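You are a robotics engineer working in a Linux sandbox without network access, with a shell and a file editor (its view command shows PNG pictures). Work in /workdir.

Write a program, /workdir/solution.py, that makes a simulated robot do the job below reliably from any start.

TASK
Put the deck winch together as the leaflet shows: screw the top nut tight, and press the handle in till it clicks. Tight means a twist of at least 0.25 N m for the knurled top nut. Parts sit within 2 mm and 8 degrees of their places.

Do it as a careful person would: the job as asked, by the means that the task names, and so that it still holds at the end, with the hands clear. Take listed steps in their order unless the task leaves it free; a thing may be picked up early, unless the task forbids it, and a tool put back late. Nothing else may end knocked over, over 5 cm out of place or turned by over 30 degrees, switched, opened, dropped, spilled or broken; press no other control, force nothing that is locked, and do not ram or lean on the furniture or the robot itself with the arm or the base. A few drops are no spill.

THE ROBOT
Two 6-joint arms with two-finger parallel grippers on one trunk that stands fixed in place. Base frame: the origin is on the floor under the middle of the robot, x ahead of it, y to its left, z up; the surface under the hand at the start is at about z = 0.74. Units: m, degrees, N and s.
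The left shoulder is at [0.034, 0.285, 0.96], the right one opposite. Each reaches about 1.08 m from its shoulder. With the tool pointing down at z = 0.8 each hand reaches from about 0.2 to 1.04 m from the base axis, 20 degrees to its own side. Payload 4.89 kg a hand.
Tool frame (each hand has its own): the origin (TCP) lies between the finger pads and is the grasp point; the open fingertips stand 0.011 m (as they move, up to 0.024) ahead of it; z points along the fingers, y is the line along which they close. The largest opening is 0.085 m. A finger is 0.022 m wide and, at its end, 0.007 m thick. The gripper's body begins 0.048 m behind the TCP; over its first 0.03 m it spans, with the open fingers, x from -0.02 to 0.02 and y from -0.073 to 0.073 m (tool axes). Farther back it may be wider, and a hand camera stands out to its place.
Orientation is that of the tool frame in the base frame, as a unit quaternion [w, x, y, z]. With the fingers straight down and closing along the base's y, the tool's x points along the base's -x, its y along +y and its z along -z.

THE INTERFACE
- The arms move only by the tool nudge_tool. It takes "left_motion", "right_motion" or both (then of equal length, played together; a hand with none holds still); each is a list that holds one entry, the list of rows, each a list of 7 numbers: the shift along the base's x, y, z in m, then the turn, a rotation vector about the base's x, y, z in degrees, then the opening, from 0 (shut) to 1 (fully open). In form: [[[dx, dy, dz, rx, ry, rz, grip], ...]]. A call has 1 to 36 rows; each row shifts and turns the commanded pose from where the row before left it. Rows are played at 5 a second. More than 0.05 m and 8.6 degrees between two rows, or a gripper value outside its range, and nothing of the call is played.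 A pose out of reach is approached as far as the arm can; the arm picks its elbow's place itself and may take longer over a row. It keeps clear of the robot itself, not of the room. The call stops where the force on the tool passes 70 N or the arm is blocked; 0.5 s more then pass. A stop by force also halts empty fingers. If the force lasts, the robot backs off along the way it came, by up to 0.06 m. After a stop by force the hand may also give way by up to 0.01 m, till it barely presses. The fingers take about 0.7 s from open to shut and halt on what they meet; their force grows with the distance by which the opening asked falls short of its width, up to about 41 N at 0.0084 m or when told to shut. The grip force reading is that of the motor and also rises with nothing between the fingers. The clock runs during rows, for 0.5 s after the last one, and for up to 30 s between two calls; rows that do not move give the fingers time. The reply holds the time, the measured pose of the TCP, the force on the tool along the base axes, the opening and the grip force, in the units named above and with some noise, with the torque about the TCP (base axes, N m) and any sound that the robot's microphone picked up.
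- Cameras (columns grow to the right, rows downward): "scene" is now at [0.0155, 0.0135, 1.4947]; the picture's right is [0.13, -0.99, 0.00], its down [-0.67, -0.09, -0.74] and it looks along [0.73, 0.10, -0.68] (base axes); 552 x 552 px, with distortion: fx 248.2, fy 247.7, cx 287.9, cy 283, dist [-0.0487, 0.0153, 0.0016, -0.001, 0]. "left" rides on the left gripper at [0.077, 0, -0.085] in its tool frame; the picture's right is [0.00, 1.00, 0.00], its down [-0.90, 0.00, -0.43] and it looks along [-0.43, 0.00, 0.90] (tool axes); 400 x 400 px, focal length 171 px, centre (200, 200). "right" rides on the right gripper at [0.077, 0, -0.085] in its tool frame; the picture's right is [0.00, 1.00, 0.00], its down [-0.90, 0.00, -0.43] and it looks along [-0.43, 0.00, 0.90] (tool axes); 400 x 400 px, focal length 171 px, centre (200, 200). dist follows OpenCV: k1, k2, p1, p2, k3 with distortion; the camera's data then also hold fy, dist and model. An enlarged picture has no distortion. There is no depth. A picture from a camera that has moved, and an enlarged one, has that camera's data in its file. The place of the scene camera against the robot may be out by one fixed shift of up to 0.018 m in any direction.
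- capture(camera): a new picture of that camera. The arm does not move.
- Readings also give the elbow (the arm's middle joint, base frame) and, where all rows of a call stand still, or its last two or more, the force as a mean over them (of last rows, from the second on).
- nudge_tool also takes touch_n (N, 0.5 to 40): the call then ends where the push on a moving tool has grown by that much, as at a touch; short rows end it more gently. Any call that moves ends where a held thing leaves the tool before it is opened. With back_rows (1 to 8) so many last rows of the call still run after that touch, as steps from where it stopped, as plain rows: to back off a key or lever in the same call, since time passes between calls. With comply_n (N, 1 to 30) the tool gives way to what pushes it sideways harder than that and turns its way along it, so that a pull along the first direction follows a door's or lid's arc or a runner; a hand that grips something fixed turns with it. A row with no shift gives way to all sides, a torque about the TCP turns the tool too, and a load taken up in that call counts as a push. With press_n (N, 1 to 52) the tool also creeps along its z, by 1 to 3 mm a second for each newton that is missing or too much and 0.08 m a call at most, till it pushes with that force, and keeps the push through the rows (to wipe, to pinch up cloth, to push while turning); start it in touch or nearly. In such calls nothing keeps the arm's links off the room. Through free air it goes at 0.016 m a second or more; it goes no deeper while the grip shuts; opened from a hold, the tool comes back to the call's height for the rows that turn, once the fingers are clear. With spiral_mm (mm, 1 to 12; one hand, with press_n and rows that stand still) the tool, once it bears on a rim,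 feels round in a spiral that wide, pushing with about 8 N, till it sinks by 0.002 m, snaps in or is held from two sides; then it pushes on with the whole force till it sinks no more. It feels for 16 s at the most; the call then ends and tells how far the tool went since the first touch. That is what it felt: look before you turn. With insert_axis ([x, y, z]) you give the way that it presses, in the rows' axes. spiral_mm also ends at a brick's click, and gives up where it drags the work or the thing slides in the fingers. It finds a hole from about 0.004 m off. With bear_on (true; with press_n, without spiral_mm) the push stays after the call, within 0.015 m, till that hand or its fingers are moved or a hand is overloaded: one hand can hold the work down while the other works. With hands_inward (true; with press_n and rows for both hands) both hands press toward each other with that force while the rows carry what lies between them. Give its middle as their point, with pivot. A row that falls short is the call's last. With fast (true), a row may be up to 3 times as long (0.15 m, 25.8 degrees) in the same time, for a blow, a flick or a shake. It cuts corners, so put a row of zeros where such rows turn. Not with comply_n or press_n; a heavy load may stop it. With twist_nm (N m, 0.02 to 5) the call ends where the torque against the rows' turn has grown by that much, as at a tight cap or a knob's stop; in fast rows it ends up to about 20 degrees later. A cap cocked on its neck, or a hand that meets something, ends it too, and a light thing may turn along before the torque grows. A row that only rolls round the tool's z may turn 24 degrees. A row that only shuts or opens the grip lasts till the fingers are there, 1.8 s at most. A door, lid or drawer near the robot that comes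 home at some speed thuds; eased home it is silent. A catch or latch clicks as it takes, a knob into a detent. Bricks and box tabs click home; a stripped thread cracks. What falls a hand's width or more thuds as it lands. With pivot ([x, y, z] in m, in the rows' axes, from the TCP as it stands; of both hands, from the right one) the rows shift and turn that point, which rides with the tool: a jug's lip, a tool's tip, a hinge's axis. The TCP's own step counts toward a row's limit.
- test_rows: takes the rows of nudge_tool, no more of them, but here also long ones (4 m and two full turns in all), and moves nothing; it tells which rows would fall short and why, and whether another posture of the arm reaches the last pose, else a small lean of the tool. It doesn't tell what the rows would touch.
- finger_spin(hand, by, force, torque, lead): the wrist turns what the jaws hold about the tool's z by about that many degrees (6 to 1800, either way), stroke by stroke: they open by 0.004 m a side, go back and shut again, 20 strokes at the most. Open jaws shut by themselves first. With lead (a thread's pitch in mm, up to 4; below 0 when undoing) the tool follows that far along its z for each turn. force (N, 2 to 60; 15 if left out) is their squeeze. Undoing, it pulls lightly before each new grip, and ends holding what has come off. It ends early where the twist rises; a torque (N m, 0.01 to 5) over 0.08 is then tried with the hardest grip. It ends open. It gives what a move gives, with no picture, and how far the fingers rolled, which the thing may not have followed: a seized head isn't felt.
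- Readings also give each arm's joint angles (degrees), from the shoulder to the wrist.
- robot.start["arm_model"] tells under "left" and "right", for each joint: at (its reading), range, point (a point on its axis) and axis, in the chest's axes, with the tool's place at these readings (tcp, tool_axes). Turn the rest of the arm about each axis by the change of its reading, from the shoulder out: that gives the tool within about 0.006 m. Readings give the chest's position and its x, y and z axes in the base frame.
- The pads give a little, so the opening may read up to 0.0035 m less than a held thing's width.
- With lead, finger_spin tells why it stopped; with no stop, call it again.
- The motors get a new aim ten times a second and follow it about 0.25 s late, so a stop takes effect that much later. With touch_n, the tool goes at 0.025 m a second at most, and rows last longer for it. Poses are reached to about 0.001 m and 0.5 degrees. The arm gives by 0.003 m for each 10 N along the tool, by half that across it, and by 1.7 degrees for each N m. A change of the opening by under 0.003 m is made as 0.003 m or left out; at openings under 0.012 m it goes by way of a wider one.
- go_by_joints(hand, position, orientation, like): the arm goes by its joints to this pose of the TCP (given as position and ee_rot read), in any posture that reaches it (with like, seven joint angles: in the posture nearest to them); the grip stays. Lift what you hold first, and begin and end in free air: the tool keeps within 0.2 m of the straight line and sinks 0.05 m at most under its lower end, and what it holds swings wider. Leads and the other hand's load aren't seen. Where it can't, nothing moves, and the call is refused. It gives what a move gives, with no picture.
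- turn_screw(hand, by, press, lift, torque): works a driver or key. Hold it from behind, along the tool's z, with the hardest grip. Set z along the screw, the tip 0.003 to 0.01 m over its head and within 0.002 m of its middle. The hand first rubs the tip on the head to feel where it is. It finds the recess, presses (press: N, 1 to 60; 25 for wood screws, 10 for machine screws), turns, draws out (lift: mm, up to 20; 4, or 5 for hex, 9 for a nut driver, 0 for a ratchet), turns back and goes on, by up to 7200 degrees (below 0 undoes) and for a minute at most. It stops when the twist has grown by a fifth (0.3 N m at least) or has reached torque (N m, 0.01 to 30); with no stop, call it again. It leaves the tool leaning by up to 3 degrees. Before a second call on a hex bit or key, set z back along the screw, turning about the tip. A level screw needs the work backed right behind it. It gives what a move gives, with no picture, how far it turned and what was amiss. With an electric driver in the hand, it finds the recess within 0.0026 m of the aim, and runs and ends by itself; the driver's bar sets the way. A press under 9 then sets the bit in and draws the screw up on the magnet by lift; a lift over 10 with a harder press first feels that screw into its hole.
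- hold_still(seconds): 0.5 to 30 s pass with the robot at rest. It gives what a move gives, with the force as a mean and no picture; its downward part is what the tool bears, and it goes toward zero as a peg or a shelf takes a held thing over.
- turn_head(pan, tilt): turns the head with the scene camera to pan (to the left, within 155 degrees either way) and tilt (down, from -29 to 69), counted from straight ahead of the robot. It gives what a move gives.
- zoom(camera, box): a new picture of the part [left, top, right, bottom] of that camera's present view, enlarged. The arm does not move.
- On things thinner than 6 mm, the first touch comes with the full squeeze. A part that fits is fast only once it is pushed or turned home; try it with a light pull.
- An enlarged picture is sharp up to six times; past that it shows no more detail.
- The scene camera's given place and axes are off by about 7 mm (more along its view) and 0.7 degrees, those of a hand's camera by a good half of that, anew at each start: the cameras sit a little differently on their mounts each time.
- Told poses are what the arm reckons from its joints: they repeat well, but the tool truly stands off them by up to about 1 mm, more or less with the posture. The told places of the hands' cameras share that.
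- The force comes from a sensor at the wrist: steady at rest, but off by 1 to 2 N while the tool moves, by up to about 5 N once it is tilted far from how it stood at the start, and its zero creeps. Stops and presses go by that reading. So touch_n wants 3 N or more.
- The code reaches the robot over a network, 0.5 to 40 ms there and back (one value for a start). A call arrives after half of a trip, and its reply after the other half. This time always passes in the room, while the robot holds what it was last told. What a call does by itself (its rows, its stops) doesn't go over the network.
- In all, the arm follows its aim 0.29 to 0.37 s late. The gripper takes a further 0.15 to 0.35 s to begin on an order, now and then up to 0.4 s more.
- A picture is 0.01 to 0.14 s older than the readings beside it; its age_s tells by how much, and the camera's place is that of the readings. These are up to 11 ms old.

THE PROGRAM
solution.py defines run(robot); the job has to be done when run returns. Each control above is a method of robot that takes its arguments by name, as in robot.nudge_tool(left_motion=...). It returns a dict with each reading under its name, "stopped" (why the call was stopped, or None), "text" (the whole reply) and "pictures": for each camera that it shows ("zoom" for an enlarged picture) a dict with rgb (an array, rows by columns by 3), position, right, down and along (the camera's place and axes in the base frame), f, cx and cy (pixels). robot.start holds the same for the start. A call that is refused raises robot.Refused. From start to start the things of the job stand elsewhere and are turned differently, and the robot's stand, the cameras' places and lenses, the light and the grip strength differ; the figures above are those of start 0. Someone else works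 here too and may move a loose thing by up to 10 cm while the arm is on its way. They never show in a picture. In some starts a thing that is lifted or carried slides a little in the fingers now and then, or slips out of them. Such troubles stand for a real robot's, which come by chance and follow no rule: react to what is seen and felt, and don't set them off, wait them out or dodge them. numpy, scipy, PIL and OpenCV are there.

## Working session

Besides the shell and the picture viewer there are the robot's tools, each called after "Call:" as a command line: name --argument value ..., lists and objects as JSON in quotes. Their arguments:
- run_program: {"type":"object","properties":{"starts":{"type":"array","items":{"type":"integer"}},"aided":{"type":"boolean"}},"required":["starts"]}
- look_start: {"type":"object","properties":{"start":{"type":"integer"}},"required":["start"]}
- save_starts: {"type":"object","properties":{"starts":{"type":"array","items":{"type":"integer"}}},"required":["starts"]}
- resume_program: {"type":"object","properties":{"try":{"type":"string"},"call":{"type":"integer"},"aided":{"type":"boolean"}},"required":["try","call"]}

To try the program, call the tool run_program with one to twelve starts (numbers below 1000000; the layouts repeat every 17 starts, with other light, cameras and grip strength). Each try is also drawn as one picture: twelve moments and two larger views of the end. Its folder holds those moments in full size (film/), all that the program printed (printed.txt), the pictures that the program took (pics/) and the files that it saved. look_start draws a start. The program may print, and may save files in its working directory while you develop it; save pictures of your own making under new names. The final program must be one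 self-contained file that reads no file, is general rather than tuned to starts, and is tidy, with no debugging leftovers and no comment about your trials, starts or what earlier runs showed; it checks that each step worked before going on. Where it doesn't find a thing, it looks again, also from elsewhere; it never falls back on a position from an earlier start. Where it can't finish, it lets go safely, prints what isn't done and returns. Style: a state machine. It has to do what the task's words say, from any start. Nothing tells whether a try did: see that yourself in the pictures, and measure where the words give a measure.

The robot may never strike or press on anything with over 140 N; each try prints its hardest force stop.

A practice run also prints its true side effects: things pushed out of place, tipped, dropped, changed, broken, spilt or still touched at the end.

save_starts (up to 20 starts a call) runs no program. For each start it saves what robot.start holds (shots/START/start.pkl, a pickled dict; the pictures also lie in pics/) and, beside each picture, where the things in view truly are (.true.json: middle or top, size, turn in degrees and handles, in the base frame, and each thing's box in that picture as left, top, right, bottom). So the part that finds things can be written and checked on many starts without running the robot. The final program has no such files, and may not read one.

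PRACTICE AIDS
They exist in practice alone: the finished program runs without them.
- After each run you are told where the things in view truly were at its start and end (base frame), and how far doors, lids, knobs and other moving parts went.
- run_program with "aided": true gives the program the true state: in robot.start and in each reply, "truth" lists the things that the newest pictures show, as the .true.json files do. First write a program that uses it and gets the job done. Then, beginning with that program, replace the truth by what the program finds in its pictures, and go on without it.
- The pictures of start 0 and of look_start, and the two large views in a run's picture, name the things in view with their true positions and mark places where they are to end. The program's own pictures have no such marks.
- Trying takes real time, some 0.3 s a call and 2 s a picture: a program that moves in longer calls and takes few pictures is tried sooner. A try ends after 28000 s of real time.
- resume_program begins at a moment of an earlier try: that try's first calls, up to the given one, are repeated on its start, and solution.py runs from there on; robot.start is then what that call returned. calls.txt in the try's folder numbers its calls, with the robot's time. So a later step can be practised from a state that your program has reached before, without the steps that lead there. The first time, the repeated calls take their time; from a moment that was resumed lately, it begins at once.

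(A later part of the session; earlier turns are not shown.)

```bash
cd /workdir && cat src/d_*.py src/e_*.py
```

```text
# ---------------------------------------------------------------- reach and clearance

WIDEST = 0.085
JOINT_LIMITS = np.array([(-100, 100), (-60, 100), (7, 150), (-40, 190), (35, 145), (-168, 168)]).T


def links(joints, side):
    """The frames of the elbow, the first and the last wrist joint, and the tool."""
    pan, lift, bend, pitch, sway, roll = joints
    elbow = shift([0.06, 0.42 * side, 0.96]) @ turn(-side * pan * Z) @ turn(lift * Y) @ shift(0.425 * Z)
    wrist = elbow @ turn(bend * Y) @ shift(0.392 * Z) @ turn(-pitch * Y)
    flange = wrist @ shift([0.1, -0.134 * side, 0]) @ turn(side * (sway - 90) * X) @ turn(side * roll * Z)
    return elbow, wrist, flange, flange @ turn(180 * Y) @ shift(0.242 * Z)


def solve(tool, side):
    """The joint angles that bring the tool to a pose; out of reach, the elbow comes out straight."""
    x, y, z = carry(tool, -0.242 * Z) - [0.06, 0.42 * side, 0.96]
    out = np.sqrt(max(x * x + y * y - 0.134 ** 2, 0))
    pan = heading([x, y]) + heading([out, 0.134 * side])
    hand = turn(-pan * Z)[:3, :3] @ tool[:3, :3] * [-1, 1, -1]
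    dip = np.arctan2(hand[0, 2], hand[2, 2])
    out, z = out - 0.1 * np.cos(dip), z + 0.1 * np.sin(dip)
    bend = np.arccos(np.clip((out * out + z * z - 0.425 ** 2 - 0.392 ** 2) / (2 * 0.425 * 0.392), -1, 1))
    lift = np.arctan2(out, z) - np.arctan2(0.392 * np.sin(bend), 0.425 + 0.392 * np.cos(bend))
    sway, roll = np.arcsin(np.clip(-hand[1, 2], -1, 1)), np.arctan2(hand[1, 0], hand[1, 1])
    return np.degrees([-side * np.radians(pan), lift, bend, lift + bend - dip, np.pi / 2 + side * sway, side * roll])


def in_limits(joints):
    return bool(((joints > JOINT_LIMITS[0]) & (joints < JOINT_LIMITS[1])).all())


def strain(joints):
    """How awkward a posture is."""
    if not in_limits(joints):
        return np.inf
    return abs(joints[5]) / 500 + abs(joints[4] - 90) / 150 + 0.7 * ramp(joints[2], 35, 7)


def fingertip(opening):
    """How far the fingertips stand ahead of the TCP."""
    return np.sqrt(0.05715 ** 2 - (opening / 2 - 0.0064) ** 2) - 0.03345


def hand_boxes(opening):
    """The hand as boxes in the tool frame, each given by its low and its high corner."""
    half, tip = opening / 2 / MM, fingertip(opening) / MM
    finger = [(-11, 11, half, half + 7.5, tip - 38, tip), (-12, 12, half, half + 13.5, tip - 45, tip - 6),
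              (-18, 18, half, half + 31, tip - 62, tip - 39), (-20, 20, 0.6 * half + 1.5, max(half + 31, 69), -95, tip - 55)]
    boxes = finger + [(x0, x1, -y1, -y0, z0, z1) for x0, x1, y0, y1, z0, z1 in finger] + [
        (-20, 20, -42, 42, -100, -48), (-38, 38, -38, 38, -170, -98), (-57, -30, -15, 15, -120, -80),
        (65, 101, -16, 16, -116, -80), (38, 75, -16, 16, -126, -100)]
    return np.array(boxes).reshape(-1, 3, 2).transpose(0, 2, 1) * MM


def skeleton(joints, side):
    """Points along the forearm and the wrist, whose skin lies some 0.05 m from them."""
    elbow, wrist, flange, tool = links(joints, side)
    bones = [(elbow[:3, 3], wrist[:3, 3]), carry(wrist, [0.02 * side * Y, -0.134 * side * Y]),
             (carry(wrist, [-0.01, -0.134 * side, 0]), flange[:3, 3]), carry(tool, [-0.265 * Z, -0.19 * Z])]
    return np.concatenate([np.linspace(*bone, count) for bone, count in zip(bones, (9, 5, 4, 3))])


class Clutter:
    """The things that an arm has to keep clear of, how far off their places may be, and how low the hand may go."""

    def __init__(self, bodies, other_arm, doubt=0.0, floor=TABLE):
        points = np.concatenate([body.points for body in bodies] + [[9 * Z]])
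        self.points = points[points[:, 2] > floor + 0.5 * MM]
        self.tree, self.other_arm = KDTree(self.points), KDTree(other_arm)
        self.doubt, self.floor, self.horizon = doubt, floor, 0.03 + doubt

    def distance(self, points, radius=0.0):
        return self.tree.query(points, distance_upper_bound=self.horizon + radius)[0].min() - radius - self.doubt

    def hand_height(self, tool, opening):
        return tool[2, 3] + (hand_boxes(opening) * tool[2, :3]).min(1).sum(1).min() - self.floor

    def hand_gap(self, tool, opening):
        near = within(tool, self.points[self.tree.query_ball_point(carry(tool, -0.07 * Z), 0.115 + self.horizon)])
        near = np.ascontiguousarray(near.T, np.float32)
        return min(np.maximum(low[:, None] - near, near - high[:, None]).max(0).min(initial=self.horizon)
                   for low, high in np.float32(hand_boxes(opening))) - self.doubt

    def arm_gap(self, joints, side):
        bones, tool = skeleton(joints, side), links(joints, side)[-1]
        extremes = np.r_[bones, carry(tool, [(0, 0, 0), (0.06, 0, -0.1), (0, 0.03, -0.06), (0, -0.03, -0.06)])]
        fence = ([1.15, 0.67] - abs(extremes[9:, :2])).min()
        return min(self.distance(bones, 0.05), fence - 0.05, self.other_arm.query(extremes)[0].min() - 0.14)

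    def body_gap(self, body):
        points = body.points[::len(body.points) // 400 + 1]
        return min(self.distance(points), points[:, 2].min() - self.floor)


# ---------------------------------------------------------------- one arm with its hand and camera

MOUNT = shift([0.077, 0, -0.085]) @ turn(-25.4 * Y) @ turn(90 * Z)
STILL = np.zeros(6)
BERTH = 0.016
PARKED = np.array([-27, -15, 105, 90, 90, 0.0])


class Trouble(Exception):
    """A step did not work out."""


def picture_frame(picture):
    axes = np.array([picture['right'], picture['down'], picture['along']]).T
    return pose(Rotation.from_matrix(axes).as_matrix(), picture['position'])


def enlarge(robot, camera, whole, point, span):
    """An enlarged picture of so many metres round a point, as the camera tells it."""
    half = np.clip(span / 2 * whole.pixels_per_metre(point), whole.width / 12, whole.width / 2)
    middle = np.clip(whole.project(point)[0], half, whole.width - half)
    picture = robot.zoom(camera=camera, box=np.r_[middle - half, middle + half].tolist())['pictures']['zoom']
    return View(picture['rgb'], picture['f'], (picture['cx'] - 0.5, picture['cy'] - 0.5), picture_frame(picture))


class Arm:
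    """Moves one arm. Its poses are true ones: the arm's own reckoning is put right by the calibration."""

    def __init__(self, robot, name, side):
        self.robot, self.name, self.side = robot, name, side
        self.reply = robot.start
        picture = robot.start['pictures'][name]
        self.lens = picture['rgb'], picture['f'], (picture['cx'], picture['cy'])
        self.aim = self.told
        self.opening = WIDEST
        self.mount, self.joint_errors, self.stand = MOUNT, np.zeros(6), np.eye(4)
        self.bench_tint = None
        self.load = self.partner = None

    def read(self, key):
        return np.asarray(self.reply[f'{self.name}_{key}'], float)

    @property
    def told(self):
        return pose(Rotation.from_quat(np.roll(self.read('ee_rot'), -1)).as_matrix(), self.read('position'))

    def true(self, told):
        return self.stand @ links(solve(told, self.side) + self.joint_errors, self.side)[-1]

    @property
    def tool(self):
        return self.true(self.told)

    @property
    def joints(self):
        return solve(self.tool, self.side)

    @property
    def width(self):
        return float(np.clip(self.read('gripper_width'), 0, WIDEST))

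    @property
    def held(self):
        return self.load.moved(self.tool)

    def order(self, control, **options):
        """Runs a control whose end pose is not known beforehand."""
        self.reply = control(**options)
        self.aim = self.told
        if self.load and 'left the tool' in (self.reply['stopped'] or ''):
            raise Trouble(f'the {self.load.shape.name} slipped out of the hand')
        return self.reply

    def play(self, rows, **options):
        """Plays rows of shifts and turns; tells why they were stopped, if they were."""
        rows = [[*map(float, row), float(self.opening / WIDEST)] for row in rows]
        for first in range(0, len(rows), 36):
            if self.order(self.robot.nudge_tool, **{f'{self.name}_motion': [rows[first:first + 36]]}, **options)['stopped']:
                break
        return self.reply['stopped']

    def follow(self, tools, **options):
        """Goes through a list of poses, one to a row."""
        aims = [self.aim] + [links(solve(inverse(self.stand) @ tool, self.side) - self.joint_errors, self.side)[-1]
                             for tool in tools]
        rows = [np.r_[after[:3, 3] - before[:3, 3], turn_between(before, after)] for before, after in zip(aims, aims[1:])]
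        stopped = self.play(rows + [STILL, STILL], **options)
        if not stopped:
            lag = self.told[:3, 3] - aims[-1][:3, 3]
            if length(lag) > 5 * MM:
                return 'the arm fell short'
            self.aim = shift(0.3 * lag) @ turn_about(aims[-1][:3, 3], 0.3 * turn_between(aims[-1], self.told)) @ aims[-1]
        return stopped

    def glide(self, goal, step=0.012, **options):
        """Goes to a pose in a straight line."""
        start = self.true(self.aim)
        offset, twist = goal[:3, 3] - start[:3, 3], turn_between(start, goal)
        count = int(np.ceil(max(length(offset) / step, length(twist) / 5, 1)))
        return self.follow([shift(offset * part) @ turn_about(start[:3, 3], twist * part) @ start
                            for part in np.arange(1, count + 1) / count], **options)

    def rise(self, height):
        return self.glide(shift(height * Z) @ self.true(self.aim))

    def set_opening(self, opening):
        self.opening = float(np.clip(opening, 0, WIDEST))
        self.play([STILL] * 4)

    def gap(self, joints, clutter):
        tool = links(joints, self.side)[-1]
        return min(clutter.arm_gap(joints, self.side), clutter.hand_gap(tool, self.width),
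                   clutter.hand_height(tool, self.width), clutter.body_gap(self.load.moved(tool)) if self.load else 1)

    def raised(self, joints, height):
        while links(joints, self.side)[-1][2, 3] < height and joints[1] > -40:
            joints = joints - [0, 1, 0, 1, 0, 0]
        return joints

    def spaced(self, start, end, fineness=1):
        """Postures from one to another, the first left out, near enough to each other for a row each."""
        tools = [links(joints, self.side)[-1] for joints in np.linspace(start, end, 9)]
        rows = max(max(length(after[:3, 3] - before[:3, 3]) / 0.035, length(turn_between(before, after)) / 7)
                   for before, after in zip(tools, tools[1:]))
        return list(np.linspace(start, end, int(np.ceil(8 * rows * fineness)) + 1)[1:])

    def routes(self, start, end):
        """Ways between two postures, as lists of corners, from the straight one to the high and drawn-in ones."""
        yield [start, end]
        for height in 0.11, 0.17, 0.24, 0.32, 0.42:
            yield [start, self.raised(start, TABLE + height), self.raised(end, TABLE + height), end]
        for height, far_height in itertools.product((0.32, 0.17, 0), repeat=2):
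            drawn_in = [np.r_[joints[0], -10, 100, joints[3] - joints[1] - joints[2] + 90, joints[4:]] for joints in (start, end)]
            yield [start, self.raised(start, TABLE + height), *drawn_in, self.raised(end, TABLE + far_height), end]

    def ways_out(self, tool, clutter):
        """Straight ways from a pose into the open, as lists of postures, the shortest first."""
        start = solve(tool, self.side)
        least = min(self.gap(start, clutter), 0.01) - 1.5 * MM
        level = [unit(np.cross(turn(yaw * Z)[:3, :3] @ tool[:3, 1], Z)) for yaw in range(0, 360, 45)]
        ways = [(unit(direction), [start]) for direction in [Z] + [aside + up * Z for up in (1.5, 0.4, 0) for aside in level]]
        while ways:
            direction, way = ways.pop(0)
            gap, onward = self.gap(way[-1], clutter), solve(shift(0.012 * len(way) * direction) @ tool, self.side)
            if gap > BERTH + 5 * MM:
                yield way
                if len(way) == 1:
                    return
            elif gap > least and in_limits(onward) and len(way) < 16:
                ways.append((direction, way + [onward]))

    def travel(self, goal, clutter):
        """Goes to a pose by a way that keeps the arm, the hand and its load clear of everything."""
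        ends = [list(itertools.islice(self.ways_out(tool, clutter), 4)) for tool in (self.tool, goal)]
        for way_out, way_in in itertools.product(*ends):
            for corners in self.routes(way_out[-1], way_in[-1]):
                legs = [leg for leg in zip(corners, corners[1:]) if length(leg[1] - leg[0])]
                if all(self.gap(joints, clutter) > BERTH for leg in legs for joints in self.spaced(*leg, fineness=3)):
                    postures = way_out + [joints for leg in legs for joints in self.spaced(*leg) + [leg[1]]] + way_in[::-1]
                    if stopped := self.follow([links(joints, self.side)[-1] for joints in postures[1:]]):
                        raise Trouble(f'the {self.name} arm was stopped on its way: {stopped}')
                    return
        raise Trouble(f'there is no clear way for the {self.name} arm')

    def camera(self, tool):
        """What the camera's view would be like at a pose of the tool, with both hands in its way."""
        screens = [(tool, *box) for box in hand_boxes(self.width)[:9]]
        if self.partner.load:
            screens += [(self.partner.tool, *box) for box in hand_boxes(self.partner.width)]
        return View(*self.lens, tool @ self.mount, screens)

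    def photograph(self, point, span, colour_weight=0.8):
        whole = self.camera(self.tool)
        view = enlarge(self.robot, self.name, whole, point, span)
        view.told = pose((view.frame @ inverse(MOUNT))[:3, :3], self.read('position'))
        view.frame, view.screens, view.colour_weight = self.true(view.told) @ self.mount, whole.screens, colour_weight
        self.bench_tint = view.balance(self.bench_tint)
        return view
```

```bash
cd /workdir && cat src/f_*.py
```

```text
# ---------------------------------------------------------------- knowing the bench

def find_screw(view, guess):
    """The pixel of the middle of a pale screw head near a point of the brown plate, or None."""
    steps = np.arange(-40, 41) * 0.4
    across, along = np.meshgrid(steps, steps)
    pale = -sample(view.tint[..., 1], view.project(guess + np.dstack([across, along, 0 * across]) * MM)[0])
    smooth = cv2.GaussianBlur(pale, (0, 0), 6)[26:-26, 26:-26]
    middle = steps[26:][list(cv2.minMaxLoc(smooth)[3])]
    for _ in range(3):
        radius = np.hypot(across - middle[0], along - middle[1])
        head, plate = pale[radius < 4], pale[(radius > 6.8) & (radius < 8.5)]
        weights = ramp((pale - np.median(plate)) / max(np.median(head) - np.median(plate), 0.2), 0.3, 0.7) * (radius < 7.5)
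        if weights.sum() < 1:
            return None
        middle = np.array([np.average(across, weights=weights), np.average(along, weights=weights)])
    pixel = view.project(guess + np.r_[middle, 0] * MM)[0]
    return pixel if head.min() - plate.max() > 0.08 and view.holds(pixel, 12) else None


def sight_line(yaw, tilt):
    """A frame whose z looks down, tilted toward a heading."""
    return turn(yaw * Z) @ turn((180 - tilt) * Y)


def vantages(point, distances):
    """Tool poses from which a hand's camera sees a point, each with its line of sight."""
    for distance, yaw, tilt, lean in itertools.product(distances, range(0, 360, 30), (0, 15, 30, 45, 62), (0, -20)):
        hand, sight = sight_line(yaw, tilt + lean), sight_line(yaw, tilt)[:3, 2]
        yield shift(point - distance * sight - carry(hand, MOUNT[:3, 3])) @ hand, sight


def along(yaw, tilt):
    """The wish for a certain line of sight."""
    return lambda sight, tool: angle(sight, sight_line(yaw, tilt)[:3, 2]) / 40


def across(view, point):
    """The wish for a line of sight that crosses that of another picture."""
    return lambda sight, tool: abs(angle(sight, point - view.eye) - 45) / 25 + angle(sight, -Z) / 120


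def patch(middle, half):
    """Points over a level square."""
    return middle + half * np.array(list(itertools.product((-1, -0.3, 0.3, 1), (-1, -0.3, 0.3, 1), [0])))


def rightside_up(body):
    """The same body in a frame whose z points up where either end will do, and whose y is level if it is round."""
    frame = body.frame
    if frame[2, 2] < 0 and body.shape not in (DRUM, HANDLE):
        frame = frame @ turn_about(body.shape.middle, 180 * X)
    if body.shape.period == ROUND:
        frame = frame @ turn(heading(frame[2, :3]) * Z)
    return Body(body.shape, frame, body.score)


def settle(body, views, others):
    """Fits a part to crossing views; one that stands upright on a known surface is put exactly on it."""
    sight = unit(body.middle - views[0].eye)
    foot = body.points[:, 2].min()
    trials = [body.moved(shift(sight * (height - foot) / sight[2])) for height in TABLE + np.arange(0, 0.06, 0.003)]
    trials = [rate(trial, [view.shrunk(body, 70) for view in views], others) for trial in trials]
    free = rightside_up(best_of(refine(trial, views, ANY_WAY, others) for trial in [body] + best_of(trials, 2)))
    if angle(free.axis, Z) > 4 or body.shape is HANDLE:
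        return free
    upright = free.moved(turn_about(free.middle, unit(np.cross(free.axis, Z)) * angle(free.axis, Z)))
    drop = min(levels(free.middle, body.shape.size / 2, others) - upright.frame[2, 3], key=abs)
    return fit(upright.moved(shift(drop * Z * (abs(drop) < 2 * MM))), views, ON_THE_LEVEL, others)


class Bench:
    """What is known of the things on the bench, and the looking that keeps it true."""

    def __init__(self, robot):
        self.robot = robot
        self.arms = left, right = Arm(robot, 'left', 1), Arm(robot, 'right', -1)
        left.partner, right.partner = right, left
        self.base = None
        self.furniture, self.loose, self.fitted, self.mirages = [], [], [], []
        self.doubt, self.floor = 0.02, TABLE + 0.12

    def bodies(self, *without):
        return [body for body in [self.base] + self.furniture + self.loose + self.fitted if body and body not in without]

    def clutter(self, arm, *without):
        """What an arm has to avoid. The other arm counts as parked unless it holds something."""
        other = arm.partner
        joints = other.joints if other.load else PARKED
        bones = np.r_[skeleton(joints, other.side), carry(links(joints, other.side)[-1], [-0.03 * Z, 0.05 * X - 0.1 * Z])]
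        return Clutter(self.bodies(*without) + ([other.held] if other.load else []), bones, self.doubt, self.floor)

    def park(self, arm):
        if abs(arm.joints - PARKED).max() > 3:
            arm.travel(links(PARKED, arm.side)[-1], self.clutter(arm))

    def go(self, arm, goal):
        if not arm.partner.load:
            self.park(arm.partner)
        arm.travel(goal, self.clutter(arm))

    def look(self, points, span, wish, arms=None, without=(), distances=(0.18, 0.25, 0.33)):
        """A picture of some points from the free place that shows them and best meets a wish about the line of sight."""
        middle, probes = (points.min(0) + points.max(0)) / 2, points[::len(points) // 60 + 1] + 2 * MM * Z
        clutter = {arm: self.clutter(arm) for arm in arms or self.arms}
        options = [(wish(sight, tool) + ramp(joints[2], 22, 7) + length(joints - arm.joints) / 400
                    + length(tool[:3, 3] - middle), arm, tool, joints)
                   for arm in clutter for tool, sight in vantages(middle, distances)
                   if in_limits(joints := solve(tool, arm.side))]
        others, best = self.bodies(*without), (np.inf, None, None)
        for cost, arm, tool, joints in sorted(options, key=lambda option: option[0]):
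            if cost < best[0] and arm.gap(joints, clutter[arm]) > BERTH + 7 * MM:
                cost += 2.5 * (1 - arm.camera(tool).visible(probes, others=others).mean())
                best = min(best, (cost, arm, tool), key=lambda option: option[0])
        _, arm, tool = best
        if not arm:
            raise Trouble('no camera gets a view of the place')
        self.go(arm, tool)
        return arm.photograph(middle, span)

    def look_at(self, body, wish, arms=None):
        size = body.shape.size
        return self.look(body.points, size + 0.04, wish, arms, [body], np.array([0.16, 0.23, 0.31]) + size / 2)

    def overview(self, pan, tilt):
        """Finds the base and what stands round it with the head's camera."""
        self.robot.turn_head(pan=pan, tilt=tilt)
        picture = self.robot.capture(camera='scene')['pictures']['scene']
        whole = View(picture['rgb'], picture['f'], (picture['cx'], picture['cy']), picture_frame(picture))
        view = enlarge(self.robot, 'scene', whole, np.array([0.78, 0, TABLE + 0.04]), 1.2)
        view.balance()
        self.furniture = take_stock([BASE, BOARD, LEAFLET, LEAFLET], [view], [])
        self.base = self.furniture.pop(0) if self.furniture and self.furniture[0].shape is BASE else None
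        return self.base and len(self.furniture) == 3

    def sight_screws(self, arm, yaw, tilt):
        """Pictures the base, moves the known things to where it shows, and lists the screws seen."""
        wanted = sight_line(yaw * arm.side, tilt)
        view = self.look(patch(carry(self.base.frame, 0.025 * Z), 0.07), 0.25 + self.doubt, arms=[arm],
                         wish=lambda sight, tool: (angle(sight, wanted[:3, 2]) + angle(tool[:3, 1], wanted[:3, 1])) / 40,
                         distances=(0.22, 0.28, 0.34))
        seen = best_of(refine(slide(guess, view.shrunk(guess, 100), 0.01 + 2 * self.doubt), [view], ON_THE_LEVEL, ())
                       for guess in (self.base, Body(BASE, self.base.frame @ turn(90 * Z))))
        if seen.score < LIKELY:
            return []
        self.furniture = [body.moved(shift(seen.middle - self.base.middle)) for body in self.furniture]
        self.base = seen
        return [(arm, view, carry(seen.frame, screw), pixel) for screw in SCREWS
                if (pixel := find_screw(view, carry(seen.frame, screw))) is not None]

    def calibrate(self, sightings):
        """Finds the base exactly, and with it the errors of the cameras' mounts and of the joints."""
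        guess = Body(BASE, shift(self.base.frame[:3, 3]) @ turn(wrap(heading(self.base.frame[:3, 0]), 180) * Z))
        screws = [SCREWS[length(carry(guess.frame, SCREWS) - place).argmin()] for _, _, place, _ in sightings]
        spreads = np.array([99, 99, 99, 0.5] + 2 * (3 * [6] + 3 * [0.6] + 5 * [0.08]))

        def misfits(unknowns):
            self.base = Body(BASE, guess.frame @ shift(np.r_[unknowns[:2], 0] * MM) @ turn(unknowns[2] * Z))
            for arm, errors in zip(self.arms, unknowns[4:].reshape(2, -1)):
                arm.stand, arm.mount = shift(unknowns[3] * MM * Z), shift(errors[:3] * MM) @ MOUNT @ turn(errors[3:6])
                arm.joint_errors = np.r_[errors[6:], 0]
            for arm, view in {sighting[:2] for sighting in sightings}:
                view.frame = arm.true(view.told) @ arm.mount
            gaps = [view.project(carry(self.base.frame, screw))[0] - pixel
                    for screw, (_, view, _, pixel) in zip(screws, sightings)]
            return np.r_[unknowns / spreads, np.ravel(gaps) / 0.25]

        solution = least_squares(misfits, 0 * spreads, loss='soft_l1', f_scale=2)
        fitting = length(misfits(solution.x)[len(spreads):].reshape(-1, 2)) < 4
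        self.furniture = [body.moved(shift(self.base.middle - guess.middle)) for body in self.furniture]
        witnesses = [sighting[0] for sighting, fits in zip(sightings, fitting) if fits]
        return all(witnesses.count(arm) >= 13 for arm in self.arms)

    def sweep(self, yaw, tilt):
        """Pictures of the whole work area."""
        tiles = [(-0.27, 0.4), (-0.03, 0.4), (0.16, 0.36), (0.19, 0.12), (-0.03, 0.14), (-0.27, 0.14)]
        return [self.look(patch(carry(self.base.frame, [x, y * arm.side, 0.02]), 0.06), 0.36, along(yaw * arm.side, tilt),
                          [arm], distances=(0.3, 0.36, 0.42)) for arm in self.arms for x, y in tiles]

    def rounds(self, place):
        """Ever wider sets of pictures in which to look for something last known at a place."""
        if place is not None:
            area = patch(np.r_[place[:2], TABLE + 0.02], 0.06)
            yield [self.look(area, 0.32, along(0, 0), distances=(0.26, 0.32, 0.38))]
            yield [self.look(area, 0.3, along(yaw, 35), distances=(0.26, 0.32, 0.38)) for yaw in (80, -80)]
        yield self.sweep(0, 0)
        area = patch(carry(self.base.frame, [0.08, 0, 0.02]), 0.06)
        yield [self.look(area, 0.32, along(yaw, 35), distances=(0.26, 0.32, 0.38)) for yaw in (80, -80)]
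        yield self.sweep(-60, 30)

    def search(self, wanted, place=None):
        """Looks for parts, again and from elsewhere, till as many lie known on the bench as are wanted."""
        for views in self.rounds(place):
            if self.doubt:
                self.furniture = [refine(body, views, ON_THE_LEVEL, self.bodies(body)) for body in self.furniture]
            for kinds in (DRUM,), (SPACER, HANDLE, NUT, GEAR, RING, BEARING, WASHER), (AXLE, PAWL):
                missing = [shape for shape in kinds for _ in range(wanted.count(shape) - len(self.lying(shape)))]
                self.loose += take_stock(missing, views, self.bodies(), self.mirages)
            if self.doubt:
                self.furniture += take_stock([REST], views, self.bodies())
            self.doubt = 0.0
            if all(len(self.lying(shape)) >= wanted.count(shape) for shape in wanted):
                break
        self.floor = TABLE

    def lying(self, shape):
        return [body for body in self.loose if body.shape is shape]

    def study(self, part):
        """Measures a part from close by. Gives it with its pictures, or None if it is not there."""
        others = self.bodies(part)
        views = [self.look_at(part, along(0, 0))]
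        seen = refine(slide(part, views[0].shrunk(part, 80), 0.012, others), views, ON_THE_LEVEL, others)
        if seen.score < SURE:
            seen = best_of([seen] + take_stock([part.shape], views, others))
        if seen.score > 0.8 * LIKELY:
            views.append(self.look_at(part, across(views[0], seen.middle)))
            seen = settle(seen, views, others)
        if 0.8 * LIKELY < seen.score < SURE:
            seen = best_of([seen] + [settle(rival, views[::-1], others) for rival in take_stock([part.shape], views[1:], others)])
        self.loose.remove(part)
        if seen.score < LIKELY:
            self.mirages.append(part)
            return None, views
        self.loose.append(seen)
        return seen, views

    def sight_load(self, arm):
        """Where the hand's own camera sees the held part, in the tool's frame; None if the view is blocked."""
        held, tool, others = arm.held, arm.tool, self.bodies()
        view = arm.photograph(held.middle, held.shape.size + 0.025, colour_weight=0.2)
        if Outline(held, view, others).share < 0.3:
            return None
        pads, aside = carry(tool, 0.015 * Z), unit(np.cross(held.middle - view.eye, tool[:3, 1]))
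        small = view.shrunk(held, 70)
        slips = [rate(held.moved(shift(offset * MM * aside) @ turn_about(pads, tilt * tool[:3, 1])), [small], others)
                 for offset in np.arange(-10.5, 11, 1.5) for tilt in (-24, -12, 0, 12, 24)]
        ways = freedom((10, 2, 10), (2, 30, 2), tool)
        seen = best_of(refine(guess, [view], ways, others) for guess in [held] + best_of(slips, 3))
        return seen.moved(inverse(tool))

    def gauge_load(self, arm):
        """Measures the held handle, most of all its stub, with the other hand's camera."""
        held, others = arm.held, self.bodies()
        views = [self.look(held.points, 0.24, along(-20 * arm.partner.side, 45), [arm.partner], distances=(0.28, 0.35, 0.42))]
        held = refine(held, views, freedom((5, 5, 5), (20, 20, 20)), others)
        hub = held.points[length(held.points - held.frame[:3, 3]) < 0.035]
        views.append(self.look(hub, 0.11, along(-90 * arm.partner.side, 62), [arm.partner]))
        views.append(self.look(hub, 0.11, along(10 * arm.partner.side, 62), [arm.partner]))
        self.park(arm.partner)
        return fit(refine(held, views, ANY_WAY, others), views, ANY_WAY, others).moved(inverse(arm.tool))
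```

```bash
cd /workdir && cat src/g_*.py
```

```text
# ---------------------------------------------------------------- the leaflet's steps, and how to hold each part

@dataclass(eq=False)
class Grasp:
    """A pose of the tool in a part's frame, the part's width between the pads, and how poor a hold that is."""
    frame: np.ndarray
    width: float
    cost: float = 0.0


LEANS = ((0, 0), (0, 5), (3, 6), (10, 0), (20, 3), (30, 6), (38, 7), (46, 7))


def pinches(width, low, at=0, azimuths=(0,), leans=LEANS, cost=0.0, lie=np.eye(4)):
    """Grasps across an upright line of a part, with the pads' lowest corner so many mm above its foot.

    Each lean of the tool comes with the mm by which that line passes the middle of the fingertips.
    """
    grasps = []
    for azimuth, (lean, aside) in itertools.product(azimuths, sorted({*leans, *((-a, -b) for a, b in leans)})):
        height = low + (11 * np.sign(lean) - aside) * np.sin(np.radians(lean))
        frame = shift(np.array([at, 0, height]) * MM) @ sight_line(azimuth, lean) @ shift([-aside * MM, 0, -fingertip(width * MM)])
        grasps.append(Grasp(inverse(lie) @ frame, width * MM, cost + abs(lean) / 60 + abs(aside) / 30))
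    return grasps


def on_its_side(roll, middle):
    """The pose of a part rolled about its x, with the section at so many mm of its height brought to the origin."""
    return turn(roll * X) @ shift(-middle * MM * Z)


GRASPS = {
    AXLE: pinches(10, 12.5) + pinches(10, 3, leans=[(46, -5.5)]) + pinches(10, -3.8, 0, (0,), cost=0.3, lie=turn(90 * Y) @ shift(-0.014 * Z)),
    GEAR: pinches(28.2, 2.5, azimuths=[15]),
    PAWL: (pinches(17.6, 10, 4.25, (90, -90)) + pinches(9, 8, 0, (0, 180), cost=0.5)
           + pinches(17.6, 1.2, 4.25, (73.5, 106.5, -73.5, -106.5), [(46, -7.9)], cost=1)),
    WASHER: pinches(42.5, 0),
    BEARING: pinches(36, 6) + pinches(36, 13, cost=0.1),
    SPACER: pinches(34, 2.5),
    DRUM: pinches(60, 66) + pinches(60, 66, leans=[(60, 7)], cost=0.5),
    RING: pinches(58, 1.5),
    NUT: pinches(39.5, 2.5),
    HANDLE: (pinches(20.5, 19, 55, (0, 180)) + pinches(26.4, 60, CRANK, (90, -90), [(0, 0), (20, 0), (35, 0), (46, 0), (55, 0)], 0.6)
             + [grasp for roll in (90, -90) for grasp in pinches(12, -9, 90, (0, 180), lie=on_its_side(roll, 29))])}


@cache
def likenesses(shape):
    """The turns that leave a part looking the same."""
    spins = [turn(degrees * Z) for degrees in range(0, 360, shape.period or 15)]
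    return spins if shape in (DRUM, HANDLE) else spins + [turn_about(shape.middle, 180 * X) @ spin for spin in spins]


@dataclass(eq=False)
class Goal:
    """Where a part is to be put, how far above that it starts to go in or on, and what is left to do from there."""
    body: Body
    entry: float = 0.0
    cost: float = 0.0


@dataclass(eq=False)
class Step:
    """A part's seat on the base, and the height at which it starts to go in or on, in mm."""
    shape: Shape
    place: tuple
    mouth: float = 133.5
    yaw: float = 0

    def goal(self, base):
        seat = Body(self.shape, base.frame @ shift(np.array(self.place) * MM) @ turn(self.yaw * Z))
        return Goal(seat, (self.mouth - self.place[2]) * MM)


STEPS = [Step(AXLE, (0, 32, 24), 34), Step(AXLE, (0, -32, 24), 34),
         Step(GEAR, (0, 32, 34), 52), Step(GEAR, (0, -32, 34), 52),
         Step(PAWL, (33, 0, 24), 32, -90), Step(PAWL, (-33, 0, 24), 32, 90),
         Step(WASHER, (0, 0, 50)), Step(BEARING, (0, 0, 55)), Step(SPACER, (0, 0, 77)), Step(BEARING, (0, 0, 89)),
         Step(DRUM, (0, 0, 25)), Step(RING, (0, 0, 113)), Step(NUT, (0, 0, 121.3)), Step(HANDLE, (0, 0, 116), yaw=-90)]
HOVER = 0.025


@dataclass
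class Stance:
    """A pose of the tool at a part, how far the jaws can open there, and how awkward it is."""
    tool: np.ndarray = None
    opening: float = 0.0
    cost: float = np.inf

    def __bool__(self):
        return self.tool is not None


@dataclass
class Transfer:
    """A way to take a part and put it somewhere else."""
    arm: Arm = None
    grasp: Grasp = None
    goal: Goal = None
    pick: Stance = None
    put: Stance = None
    cost: float = np.inf

    def __bool__(self):
        return self.arm is not None


def best_stance(arm, clutter, body, grasp, rise, slacks, bound=np.inf):
    """The least awkward way for a hand to come straight down on a grasp of a body, if one costs less than the bound."""
    best = Stance(cost=bound)
    tools = [tool for likeness in likenesses(body.shape) if (tool := body.frame @ likeness @ grasp.frame)[2, 2] < -0.4]
    for cost, tool in sorted(((strain(solve(tool, arm.side)), tool) for tool in tools), key=lambda option: option[0]):
        if cost >= best.cost:
            break
        lifted = [shift(height * Z) @ tool for height in np.linspace(0, rise, int(rise / 0.02) + 2)]
        postures = [solve(place, arm.side) for place in lifted]
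        if (clutter.hand_height(tool, grasp.width) < 0.4 * MM
                or not all(in_limits(joints) and clutter.arm_gap(joints, arm.side) > 0.012 for joints in postures)):
            continue
        cost += 0.5 * (clutter.distance(carry(lifted[-1], np.linspace(0.3, 1, 12)[:, None] * MOUNT[:3, 3])) < 6 * MM)
        for rank, slack in enumerate(slacks):
            opening, gap = min(grasp.width + slack, WIDEST), np.inf
            for place, width in [(place, opening) for place in lifted] + [(tool, grasp.width)]:
                gap = min(gap, clutter.hand_gap(place, width))
                total = cost + 0.25 * rank + 0.6 * ramp(gap, 4 * MM, MM)
                if gap < 0.7 * MM or total >= best.cost:
                    break
            else:
                best = Stance(tool, opening, total)
    return best


def pick_stance(arm, clutter, part, grasp, bound=np.inf):
    return best_stance(arm, clutter, part, grasp, 2 * HOVER, (0.016, 0.010, 0.005), bound)


def put_stance(arm, clutter, goal, grasp, bound=np.inf):
    return best_stance(arm, clutter, goal.body, grasp, goal.entry + HOVER, (0.007,), bound)


def best_transfer(clutter, part, goals):
    """The best way for either arm to carry a part to one of the goals in one hold."""
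    best = Transfer()
    for grasp, arm in itertools.product(sorted(GRASPS[part.shape], key=lambda grasp: grasp.cost), clutter):
        if pick := pick_stance(arm, clutter[arm], part, grasp, best.cost - grasp.cost - 0.05):
            for goal in goals:
                off_the_thread = part.shape is NUT and goal.entry and grasp.cost
                spent = grasp.cost + pick.cost + goal.cost
                if not off_the_thread and (put := put_stance(arm, clutter[arm], goal, grasp, best.cost - spent - 0.05)):
                    best = Transfer(arm, grasp, goal, pick, put, spent + put.cost)
    return best


def free_spot(bench, part):
    """A place on the bench, within reach of both hands, with room round it for a part."""
    places = np.array(list(itertools.product(np.arange(0.5, 0.72, 0.02), np.arange(-0.24, 0.25, 0.02), [TABLE])))
    room = KDTree(np.concatenate([body.points[::5, :2] for body in bench.bodies(part)])).query(places[:, :2])[0]
    return places[(np.minimum(room, part.shape.size / 2 + 0.07) - 0.1 * length(places - bench.base.middle)).argmax()]


def as_it_lies(part, spot):
    """Goals that leave a part tipped as it is, at a spot and headed in various ways."""
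    foot = np.r_[part.middle[:2], part.points[:, 2].min()]
    return [Goal(part.moved(shift(spot) @ turn(yaw * Z) @ shift(-foot))) for yaw in range(0, 360, 30)]


def upright_halts(part, spot, seat):
    """Goals at which a part stands upright to be taken anew: on the bench or, for the handle, in its socket."""
    if part.shape is HANDLE:
        return [Goal(Body(HANDLE, seat.body.frame @ turn(yaw * Z)), seat.entry) for yaw in range(-180, 0, 30)]
    return [Goal(Body(part.shape, shift(spot) @ turn(yaw * Z))) for yaw in range(0, max(part.shape.period, 1), 45)]


def plan(bench, part, seat):
    """The next transfer on a part's way to its seat, with as few halts on that way as may be."""
    clutter = {arm: bench.clutter(arm, part) for arm in bench.arms}
    spot, goals = free_spot(bench, part), [seat]
    for halts in [], upright_halts(part, spot, seat), as_it_lies(part, spot):
        for halt in halts:
            halt.cost = 1 + best_transfer(clutter, halt.body, goals).cost
        goals += [halt for halt in halts if halt.cost < np.inf]
        if transfer := best_transfer(clutter, part, goals):
            break
    return transfer
```

```bash
cd /workdir && cat src/h_*.py
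```

```text
# ---------------------------------------------------------------- the state machine

CALIBRATION_SIGHTS = [(0, 0), (60, 30), (0, 62), (-50, 15), (-95, 45), (-160, 15)]
DOWN = [0, 0, -1]
NUT_TORQUE = 0.42
PATIENCE = 14


def apart(one, other):
    """By how many metres and degrees two poses of a part differ, leaving aside turns that do not show."""
    swivel = abs(wrap(heading(one.frame[:3, 0] @ other.frame[:3, :3]))) if one.shape.period == 360 else 0
    return length(one.middle - other.middle), max(angle(one.axis, other.axis), swivel)


def close_to(one, other, metres, degrees):
    return all(np.less(apart(one, other), (metres, degrees)))


class Assembly:
    """The job as a state machine: each state is a method that returns the next state, or None at the end."""

    def __init__(self, robot):
        self.robot, self.bench = robot, Bench(robot)
        self.steps = list(STEPS)
        self.setbacks = 0
        self.last_place = self.part = self.views = self.transfer = self.first_sight = None

    @property
    def arm(self):
        return self.transfer.arm

    @property
    def shape(self):
        return self.steps[0].shape

    @property
    def seat(self):
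        return self.steps[0].goal(self.bench.base)

    def run(self):
        state = self.find_base
        while state:
            try:
                state = state()
            except (Trouble, self.robot.Refused) as trouble:
                state = self.setback(trouble, self.recover)
        if self.steps:
            print('Not done:', ', '.join(step.shape.name for step in self.steps))
        else:
            print('The winch is together, its nut is tight and its handle has clicked in.')

    def setback(self, reason, remedy):
        print(f'Setback: {reason}.')
        self.setbacks += 1
        return remedy if self.setbacks < PATIENCE else self.finish

    # ---- getting to know the bench

    def find_base(self):
        for arm in self.bench.arms:
            self.bench.park(arm)
        any(self.bench.overview(pan, tilt) for pan, tilt in ((0, 43), (12, 48), (-12, 38)))
        return self.calibrate if self.bench.base else self.setback('the winch base is not in sight', self.find_base)

    def calibrate(self):
        sightings = [sighting for arm in self.bench.arms for yaw, tilt in CALIBRATION_SIGHTS
                     for sighting in self.bench.sight_screws(arm, yaw + 20 * self.setbacks, tilt)]
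        if not self.bench.calibrate(sightings):
            return self.setback('the base was not seen well enough', self.find_base)
        return self.search

    def search(self):
        self.bench.search([step.shape for step in self.steps], self.last_place)
        if self.bench.lying(self.shape):
            return self.locate
        self.bench.mirages.clear()
        self.setbacks += 3
        return self.setback(f'no {self.shape.name} is in sight', self.search)

    # ---- fetching a part

    def locate(self):
        if not self.bench.lying(self.shape):
            return self.search
        guess = self.bench.lying(self.shape)[0]
        self.last_place = guess.middle
        self.part, self.views = self.bench.study(guess)
        if not self.part:
            return self.setback(f'the {self.shape.name} is not where it was seen', self.search)
        if self.shape is HANDLE and length(self.part.frame[:3, 3] - self.seat.body.frame[:3, 3]) < 0.011:
            return self.press_handle if apart(self.part, self.seat.body)[1] < 7 else self.swing_handle
        if self.shape is not NUT and close_to(self.part, self.seat.body, 1.8 * MM, 6):
            self.bench.loose.remove(self.part)
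            return self.next_step
        self.transfer = plan(self.bench, self.part, self.seat)
        return self.approach if self.transfer else self.setback(f'no hand gets at the {self.shape.name}', self.locate)

    def approach(self):
        arm, part, pick = self.arm, self.part, self.transfer.pick
        arm.set_opening(pick.opening)
        self.bench.go(arm, shift(2 * HOVER * Z) @ pick.tool)
        view, others = arm.photograph(part.middle, part.shape.size + 0.02, colour_weight=0.3), self.bench.bodies(part)
        if Outline(part, view, others).share > 0.4:
            seen = refine(part, [view], freedom((5, 5, 0), (0, 0, 0), view.frame), others)
            if seen.score < LIKELY or not close_to(seen, part, 2.5 * MM, 5):
                return self.setback(f'the {part.shape.name} has moved', self.locate)
        return self.grasp

    def grasp(self):
        arm, part, grasp = self.arm, self.part, self.transfer.grasp
        if arm.glide(self.transfer.pick.tool, 0.004, touch_n=6) and arm.tool[2, 3] > self.transfer.pick.tool[2, 3] + 2 * MM:
            raise Trouble(f'the fingers met something on the way to the {part.shape.name}')
        arm.set_opening(grasp.width - 0.012)
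        if abs(arm.width - grasp.width + MM) > 3 * MM:
            raise Trouble(f'the fingers did not close on the {part.shape.name}')
        load = part.moved(inverse(arm.tool))
        arm.load = load.moved(shift((within(grasp.frame, part.shape.middle) - load.middle) * Y))
        self.bench.loose.remove(part)
        self.first_sight = self.bench.sight_load(arm) or arm.load
        if not close_to(self.first_sight, arm.load, 2.5 * MM, 4):
            arm.load = self.first_sight
        arm.rise(2 * HOVER)
        return self.carry

    def carry(self):
        """Brings the part over its goal, and there checks how it sits in the fingers."""
        arm, goal = self.arm, self.transfer.goal
        target = self.transfer.put.tool @ inverse(self.transfer.grasp.frame)
        self.bench.go(arm, shift((goal.entry + HOVER) * Z) @ self.transfer.put.tool)
        sight = self.bench.sight_load(arm)
        if sight and sight.score < 0.3:
            raise Trouble(f'the {arm.load.shape.name} does not show in the hand')
        if sight and not close_to(sight, self.first_sight, 0.6 * MM, 1.5):
            slid = sight.middle - self.first_sight.middle
            arm.load, self.first_sight = sight.moved(shift(arm.load.middle + slid - sight.middle)), sight
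        if arm.load.shape is HANDLE and goal.entry:
            arm.load = self.bench.gauge_load(arm)
        held = Grasp(inverse(self.untwisted(arm.load).frame), self.transfer.grasp.width)
        if close_to(Body(goal.body.shape, inverse(self.transfer.grasp.frame)), arm.load, 2 * MM, 2):
            self.transfer.put.tool = target @ held.frame
            self.transfer.grasp = held
            return self.insert if goal.entry else self.set_down
        put = put_stance(arm, self.bench.clutter(arm), goal, held)
        if not put or (goal.body.shape is NUT and goal.entry):
            raise Trouble(f'the {arm.load.shape.name} has slid too far in the fingers')
        self.transfer.grasp, self.transfer.put = held, put
        return self.setback(f'the {arm.load.shape.name} has slid in the fingers', self.carry)

    def untwisted(self, load):
        """The load, if it is round, with the turn about its own axis that the planned grasp has."""
        if load.shape.period == 360:
            return load
        twist = heading((self.transfer.grasp.frame @ load.frame)[:3, 0])
        return Body(load.shape, load.frame @ turn(-twist * Z))

    # ---- putting it in place

    def height(self):
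        """How far the held part is above its goal."""
        return self.arm.tool[2, 3] - self.transfer.put.tool[2, 3]

    def lower(self, height, step):
        """Goes straight down till the part is at a height over its goal; tells whether it touched before."""
        drop = height - self.height()
        return drop < -MM / 2 and self.arm.glide(shift(drop * Z) @ self.arm.true(self.arm.aim), step, touch_n=4)

    def let_go(self):
        arm, goal = self.arm, self.transfer.goal
        self.part, arm.load = goal.body.moved(shift(max(self.height(), 0) * Z)), None
        self.bench.loose.insert(0, self.part)
        arm.set_opening(self.transfer.put.opening)
        arm.rise(goal.entry + HOVER - self.height())

    def set_down(self):
        self.arm.glide(shift(6 * MM * Z) @ self.transfer.put.tool, 0.004, touch_n=4) or self.lower(-6 * MM, MM)
        self.let_go()
        return self.setback(f'the {self.part.shape.name} needs another hold', self.locate)

    def insert(self):
        arm, entry = self.arm, self.transfer.goal.entry
        deep_enough = {NUT: 8.5 * MM, HANDLE: 8 * MM}.get(self.shape, 1.5 * MM)
        touched = arm.glide(shift((entry + 3 * MM) * Z) @ self.transfer.put.tool, 0.004, touch_n=4)
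        for width in 2, 3, 4, None:
            touched = touched or self.lower(entry - 3 * MM, MM) or self.lower(6 * MM, 3 * MM) or self.lower(-3 * MM, MM)
            if self.height() < deep_enough or not width:
                break
            arm.play([STILL] * 4, press_n=9, spiral_mm=width, insert_axis=DOWN)
            touched = False
        if self.height() > deep_enough:
            arm.rise(entry + HOVER - self.height())
            raise Trouble(f'the {self.shape.name} does not go in')
        if self.shape is NUT:
            return self.screw_nut
        self.let_go()
        return self.locate if self.shape is HANDLE else self.inspect

    def sits(self):
        """Whether the hand's camera shows the part in its seat."""
        seat, others = self.seat.body, self.bench.bodies(self.part)
        view = self.arm.photograph(seat.middle, seat.shape.size + 0.03, colour_weight=0.4)
        turns = [Body(seat.shape, seat.frame @ turn(yaw * Z)) for yaw in ((0, 10, 20) if seat.shape is GEAR else [0])]
        seen = best_of(refine(guess, [view], freedom((0, 0, 20), (5, 5, 20)), others) for guess in turns)
        return seen.score > LIKELY and close_to(seen, seat, 1.8 * MM, 6)

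    def inspect(self):
        if not self.sits():
            return self.locate
        self.bench.loose.remove(self.part)
        return self.next_step

    def screw_nut(self):
        arm = self.arm
        arm.play([STILL] * 4, press_n=5)
        arm.load = None
        for _ in range(3):
            if arm.order(self.robot.finger_spin, hand=arm.name, by=720, force=20, torque=NUT_TORQUE, lead=2)['stopped']:
                break
        tight = 'torque asked' in (arm.reply['stopped'] or '')
        self.transfer.put.opening = arm.width
        self.let_go()
        if tight and self.sits():
            self.bench.loose.remove(self.part)
            return self.next_step
        return self.setback('the nut did not screw down', self.locate)

    def swing_handle(self):
        """Turns the handle, which stands loose in its socket, to point as the leaflet shows."""
        seat, part = self.seat.body, self.part
        swing = wrap(heading(seat.frame[:3, 0]) - heading(part.frame[:3, 0]))
        hub = pinches(30, 21, leans=[(0, 0)], azimuths=(0, 180))
        options = [(max(strain(solve(tool, arm.side)) for tool in arc), arm, arc)
                   for arm in self.bench.arms for grasp in hub for whole in (swing, swing - 360 * np.sign(swing))
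                   for start in [shift(part.frame[:3, 3]) @ turn(heading(part.frame[:3, 0]) * Z) @ grasp.frame]
                   for arc in [[turn_about(seat.frame[:3, 3], degrees * Z) @ start
                                for degrees in np.linspace(0, whole, int(abs(whole) / 5) + 2)]] if abs(whole) < 200]
        cost, arm, arc = min(options, key=lambda option: option[0])
        if cost == np.inf:
            raise Trouble('no hand can turn the handle')
        arm.set_opening(0.046)
        self.bench.go(arm, shift(2 * HOVER * Z) @ arc[0])
        arm.glide(arc[0], 0.004, touch_n=6)
        arm.set_opening(0.02)
        arm.follow(arc[1:], twist_nm=1)
        arm.set_opening(0.046)
        self.bench.loose[self.bench.loose.index(part)] = part.moved(arm.tool @ inverse(arc[0]))
        arm.rise(2 * HOVER)
        return self.setback('the handle had to be turned', self.locate)

    def press_handle(self):
        """Presses on the hub with shut fingers till the handle clicks in."""
        crown = carry(self.part.frame, [-2 * MM, 0, 39 * MM])
        options = [(strain(solve(shift(HOVER * Z) @ tool, arm.side)) + abs(np.sin(np.radians(yaw - 90))) / 5, arm, tool)
                   for arm in self.bench.arms for yaw in range(0, 360, 30)
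                   for tool in [shift(crown + fingertip(0) * Z) @ sight_line(yaw, 0)]]
        _, arm, tool = min(options, key=lambda option: option[0])
        self.transfer = Transfer(arm)
        arm.set_opening(0)
        self.bench.go(arm, shift(HOVER * Z) @ tool)
        arm.glide(shift(-0.01 * Z) @ tool, 0.002, touch_n=4)
        for force in 20, 35, 45, 52, 52:
            arm.play([STILL] * 8, press_n=force)
            if clicked := any(sound in arm.reply['text'] for sound in ('snap', 'click')):
                break
        arm.rise(HOVER + 0.01)
        if clicked and self.sits():
            self.bench.loose.remove(self.part)
            return self.next_step
        return self.setback('the handle did not click in', self.locate)

    def next_step(self):
        print(f'The {self.shape.name} is in place.')
        self.bench.fitted.append(self.seat.body)
        self.steps.pop(0)
        self.setbacks = 0
        return self.locate if self.steps else self.finish

    # ---- when something goes wrong, and at the end

    def recover(self):
        """Frees the hands: a part still held is put down, one that is gone is looked for."""
        for arm in self.bench.arms:
            if arm.load and arm.width > arm.opening + 4 * MM:
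                return self.put_aside
            if arm.load:
                self.last_place, arm.load = arm.held.middle, None
            arm.set_opening(arm.width + 0.008)
            if arm.tool[2, 3] < TABLE + 0.06:
                arm.rise(2 * HOVER)
        if self.bench.floor > TABLE:
            return self.find_base
        return self.search if len(self.bench.loose) < len(self.steps) else self.locate

    def put_aside(self):
        """Carries the held part to a free spot, to be taken anew from there."""
        arm, clutter = self.arm, self.bench.clutter(self.arm)
        held, spot = Grasp(inverse(arm.load.frame), arm.width), free_spot(self.bench, arm.held)
        goals = [] if arm.load.shape is HANDLE else upright_halts(arm.held, spot, self.seat)
        for choice in goals, as_it_lies(self.part, spot), as_it_lies(arm.held, spot):
            options = [(put, goal) for goal in choice if (put := put_stance(arm, clutter, goal, held))]
            if options:
                put, goal = min(options, key=lambda option: option[0].cost)
                self.transfer = Transfer(arm, held, goal, put=put)
                self.bench.go(arm, shift(HOVER * Z) @ put.tool)
                return self.set_down
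        raise Trouble(f'there is no way to put the {arm.load.shape.name} down')

    def finish(self):
        """Lets go of whatever is still held, on a support, and takes the hands clear."""
        for arm in self.bench.arms:
            try:
                if arm.load:
                    arm.glide(shift((TABLE - arm.held.points[:, 2].min()) * Z) @ arm.tool, 0.003, touch_n=4)
                    arm.load = None
                    arm.set_opening(arm.width + 0.008)
                    arm.rise(2 * HOVER)
                self.bench.park(arm)
            except (Trouble, self.robot.Refused) as trouble:
                print(f'The {arm.name} arm stays where it is: {trouble}.')


def run(robot):
    Assembly(robot).run()
```

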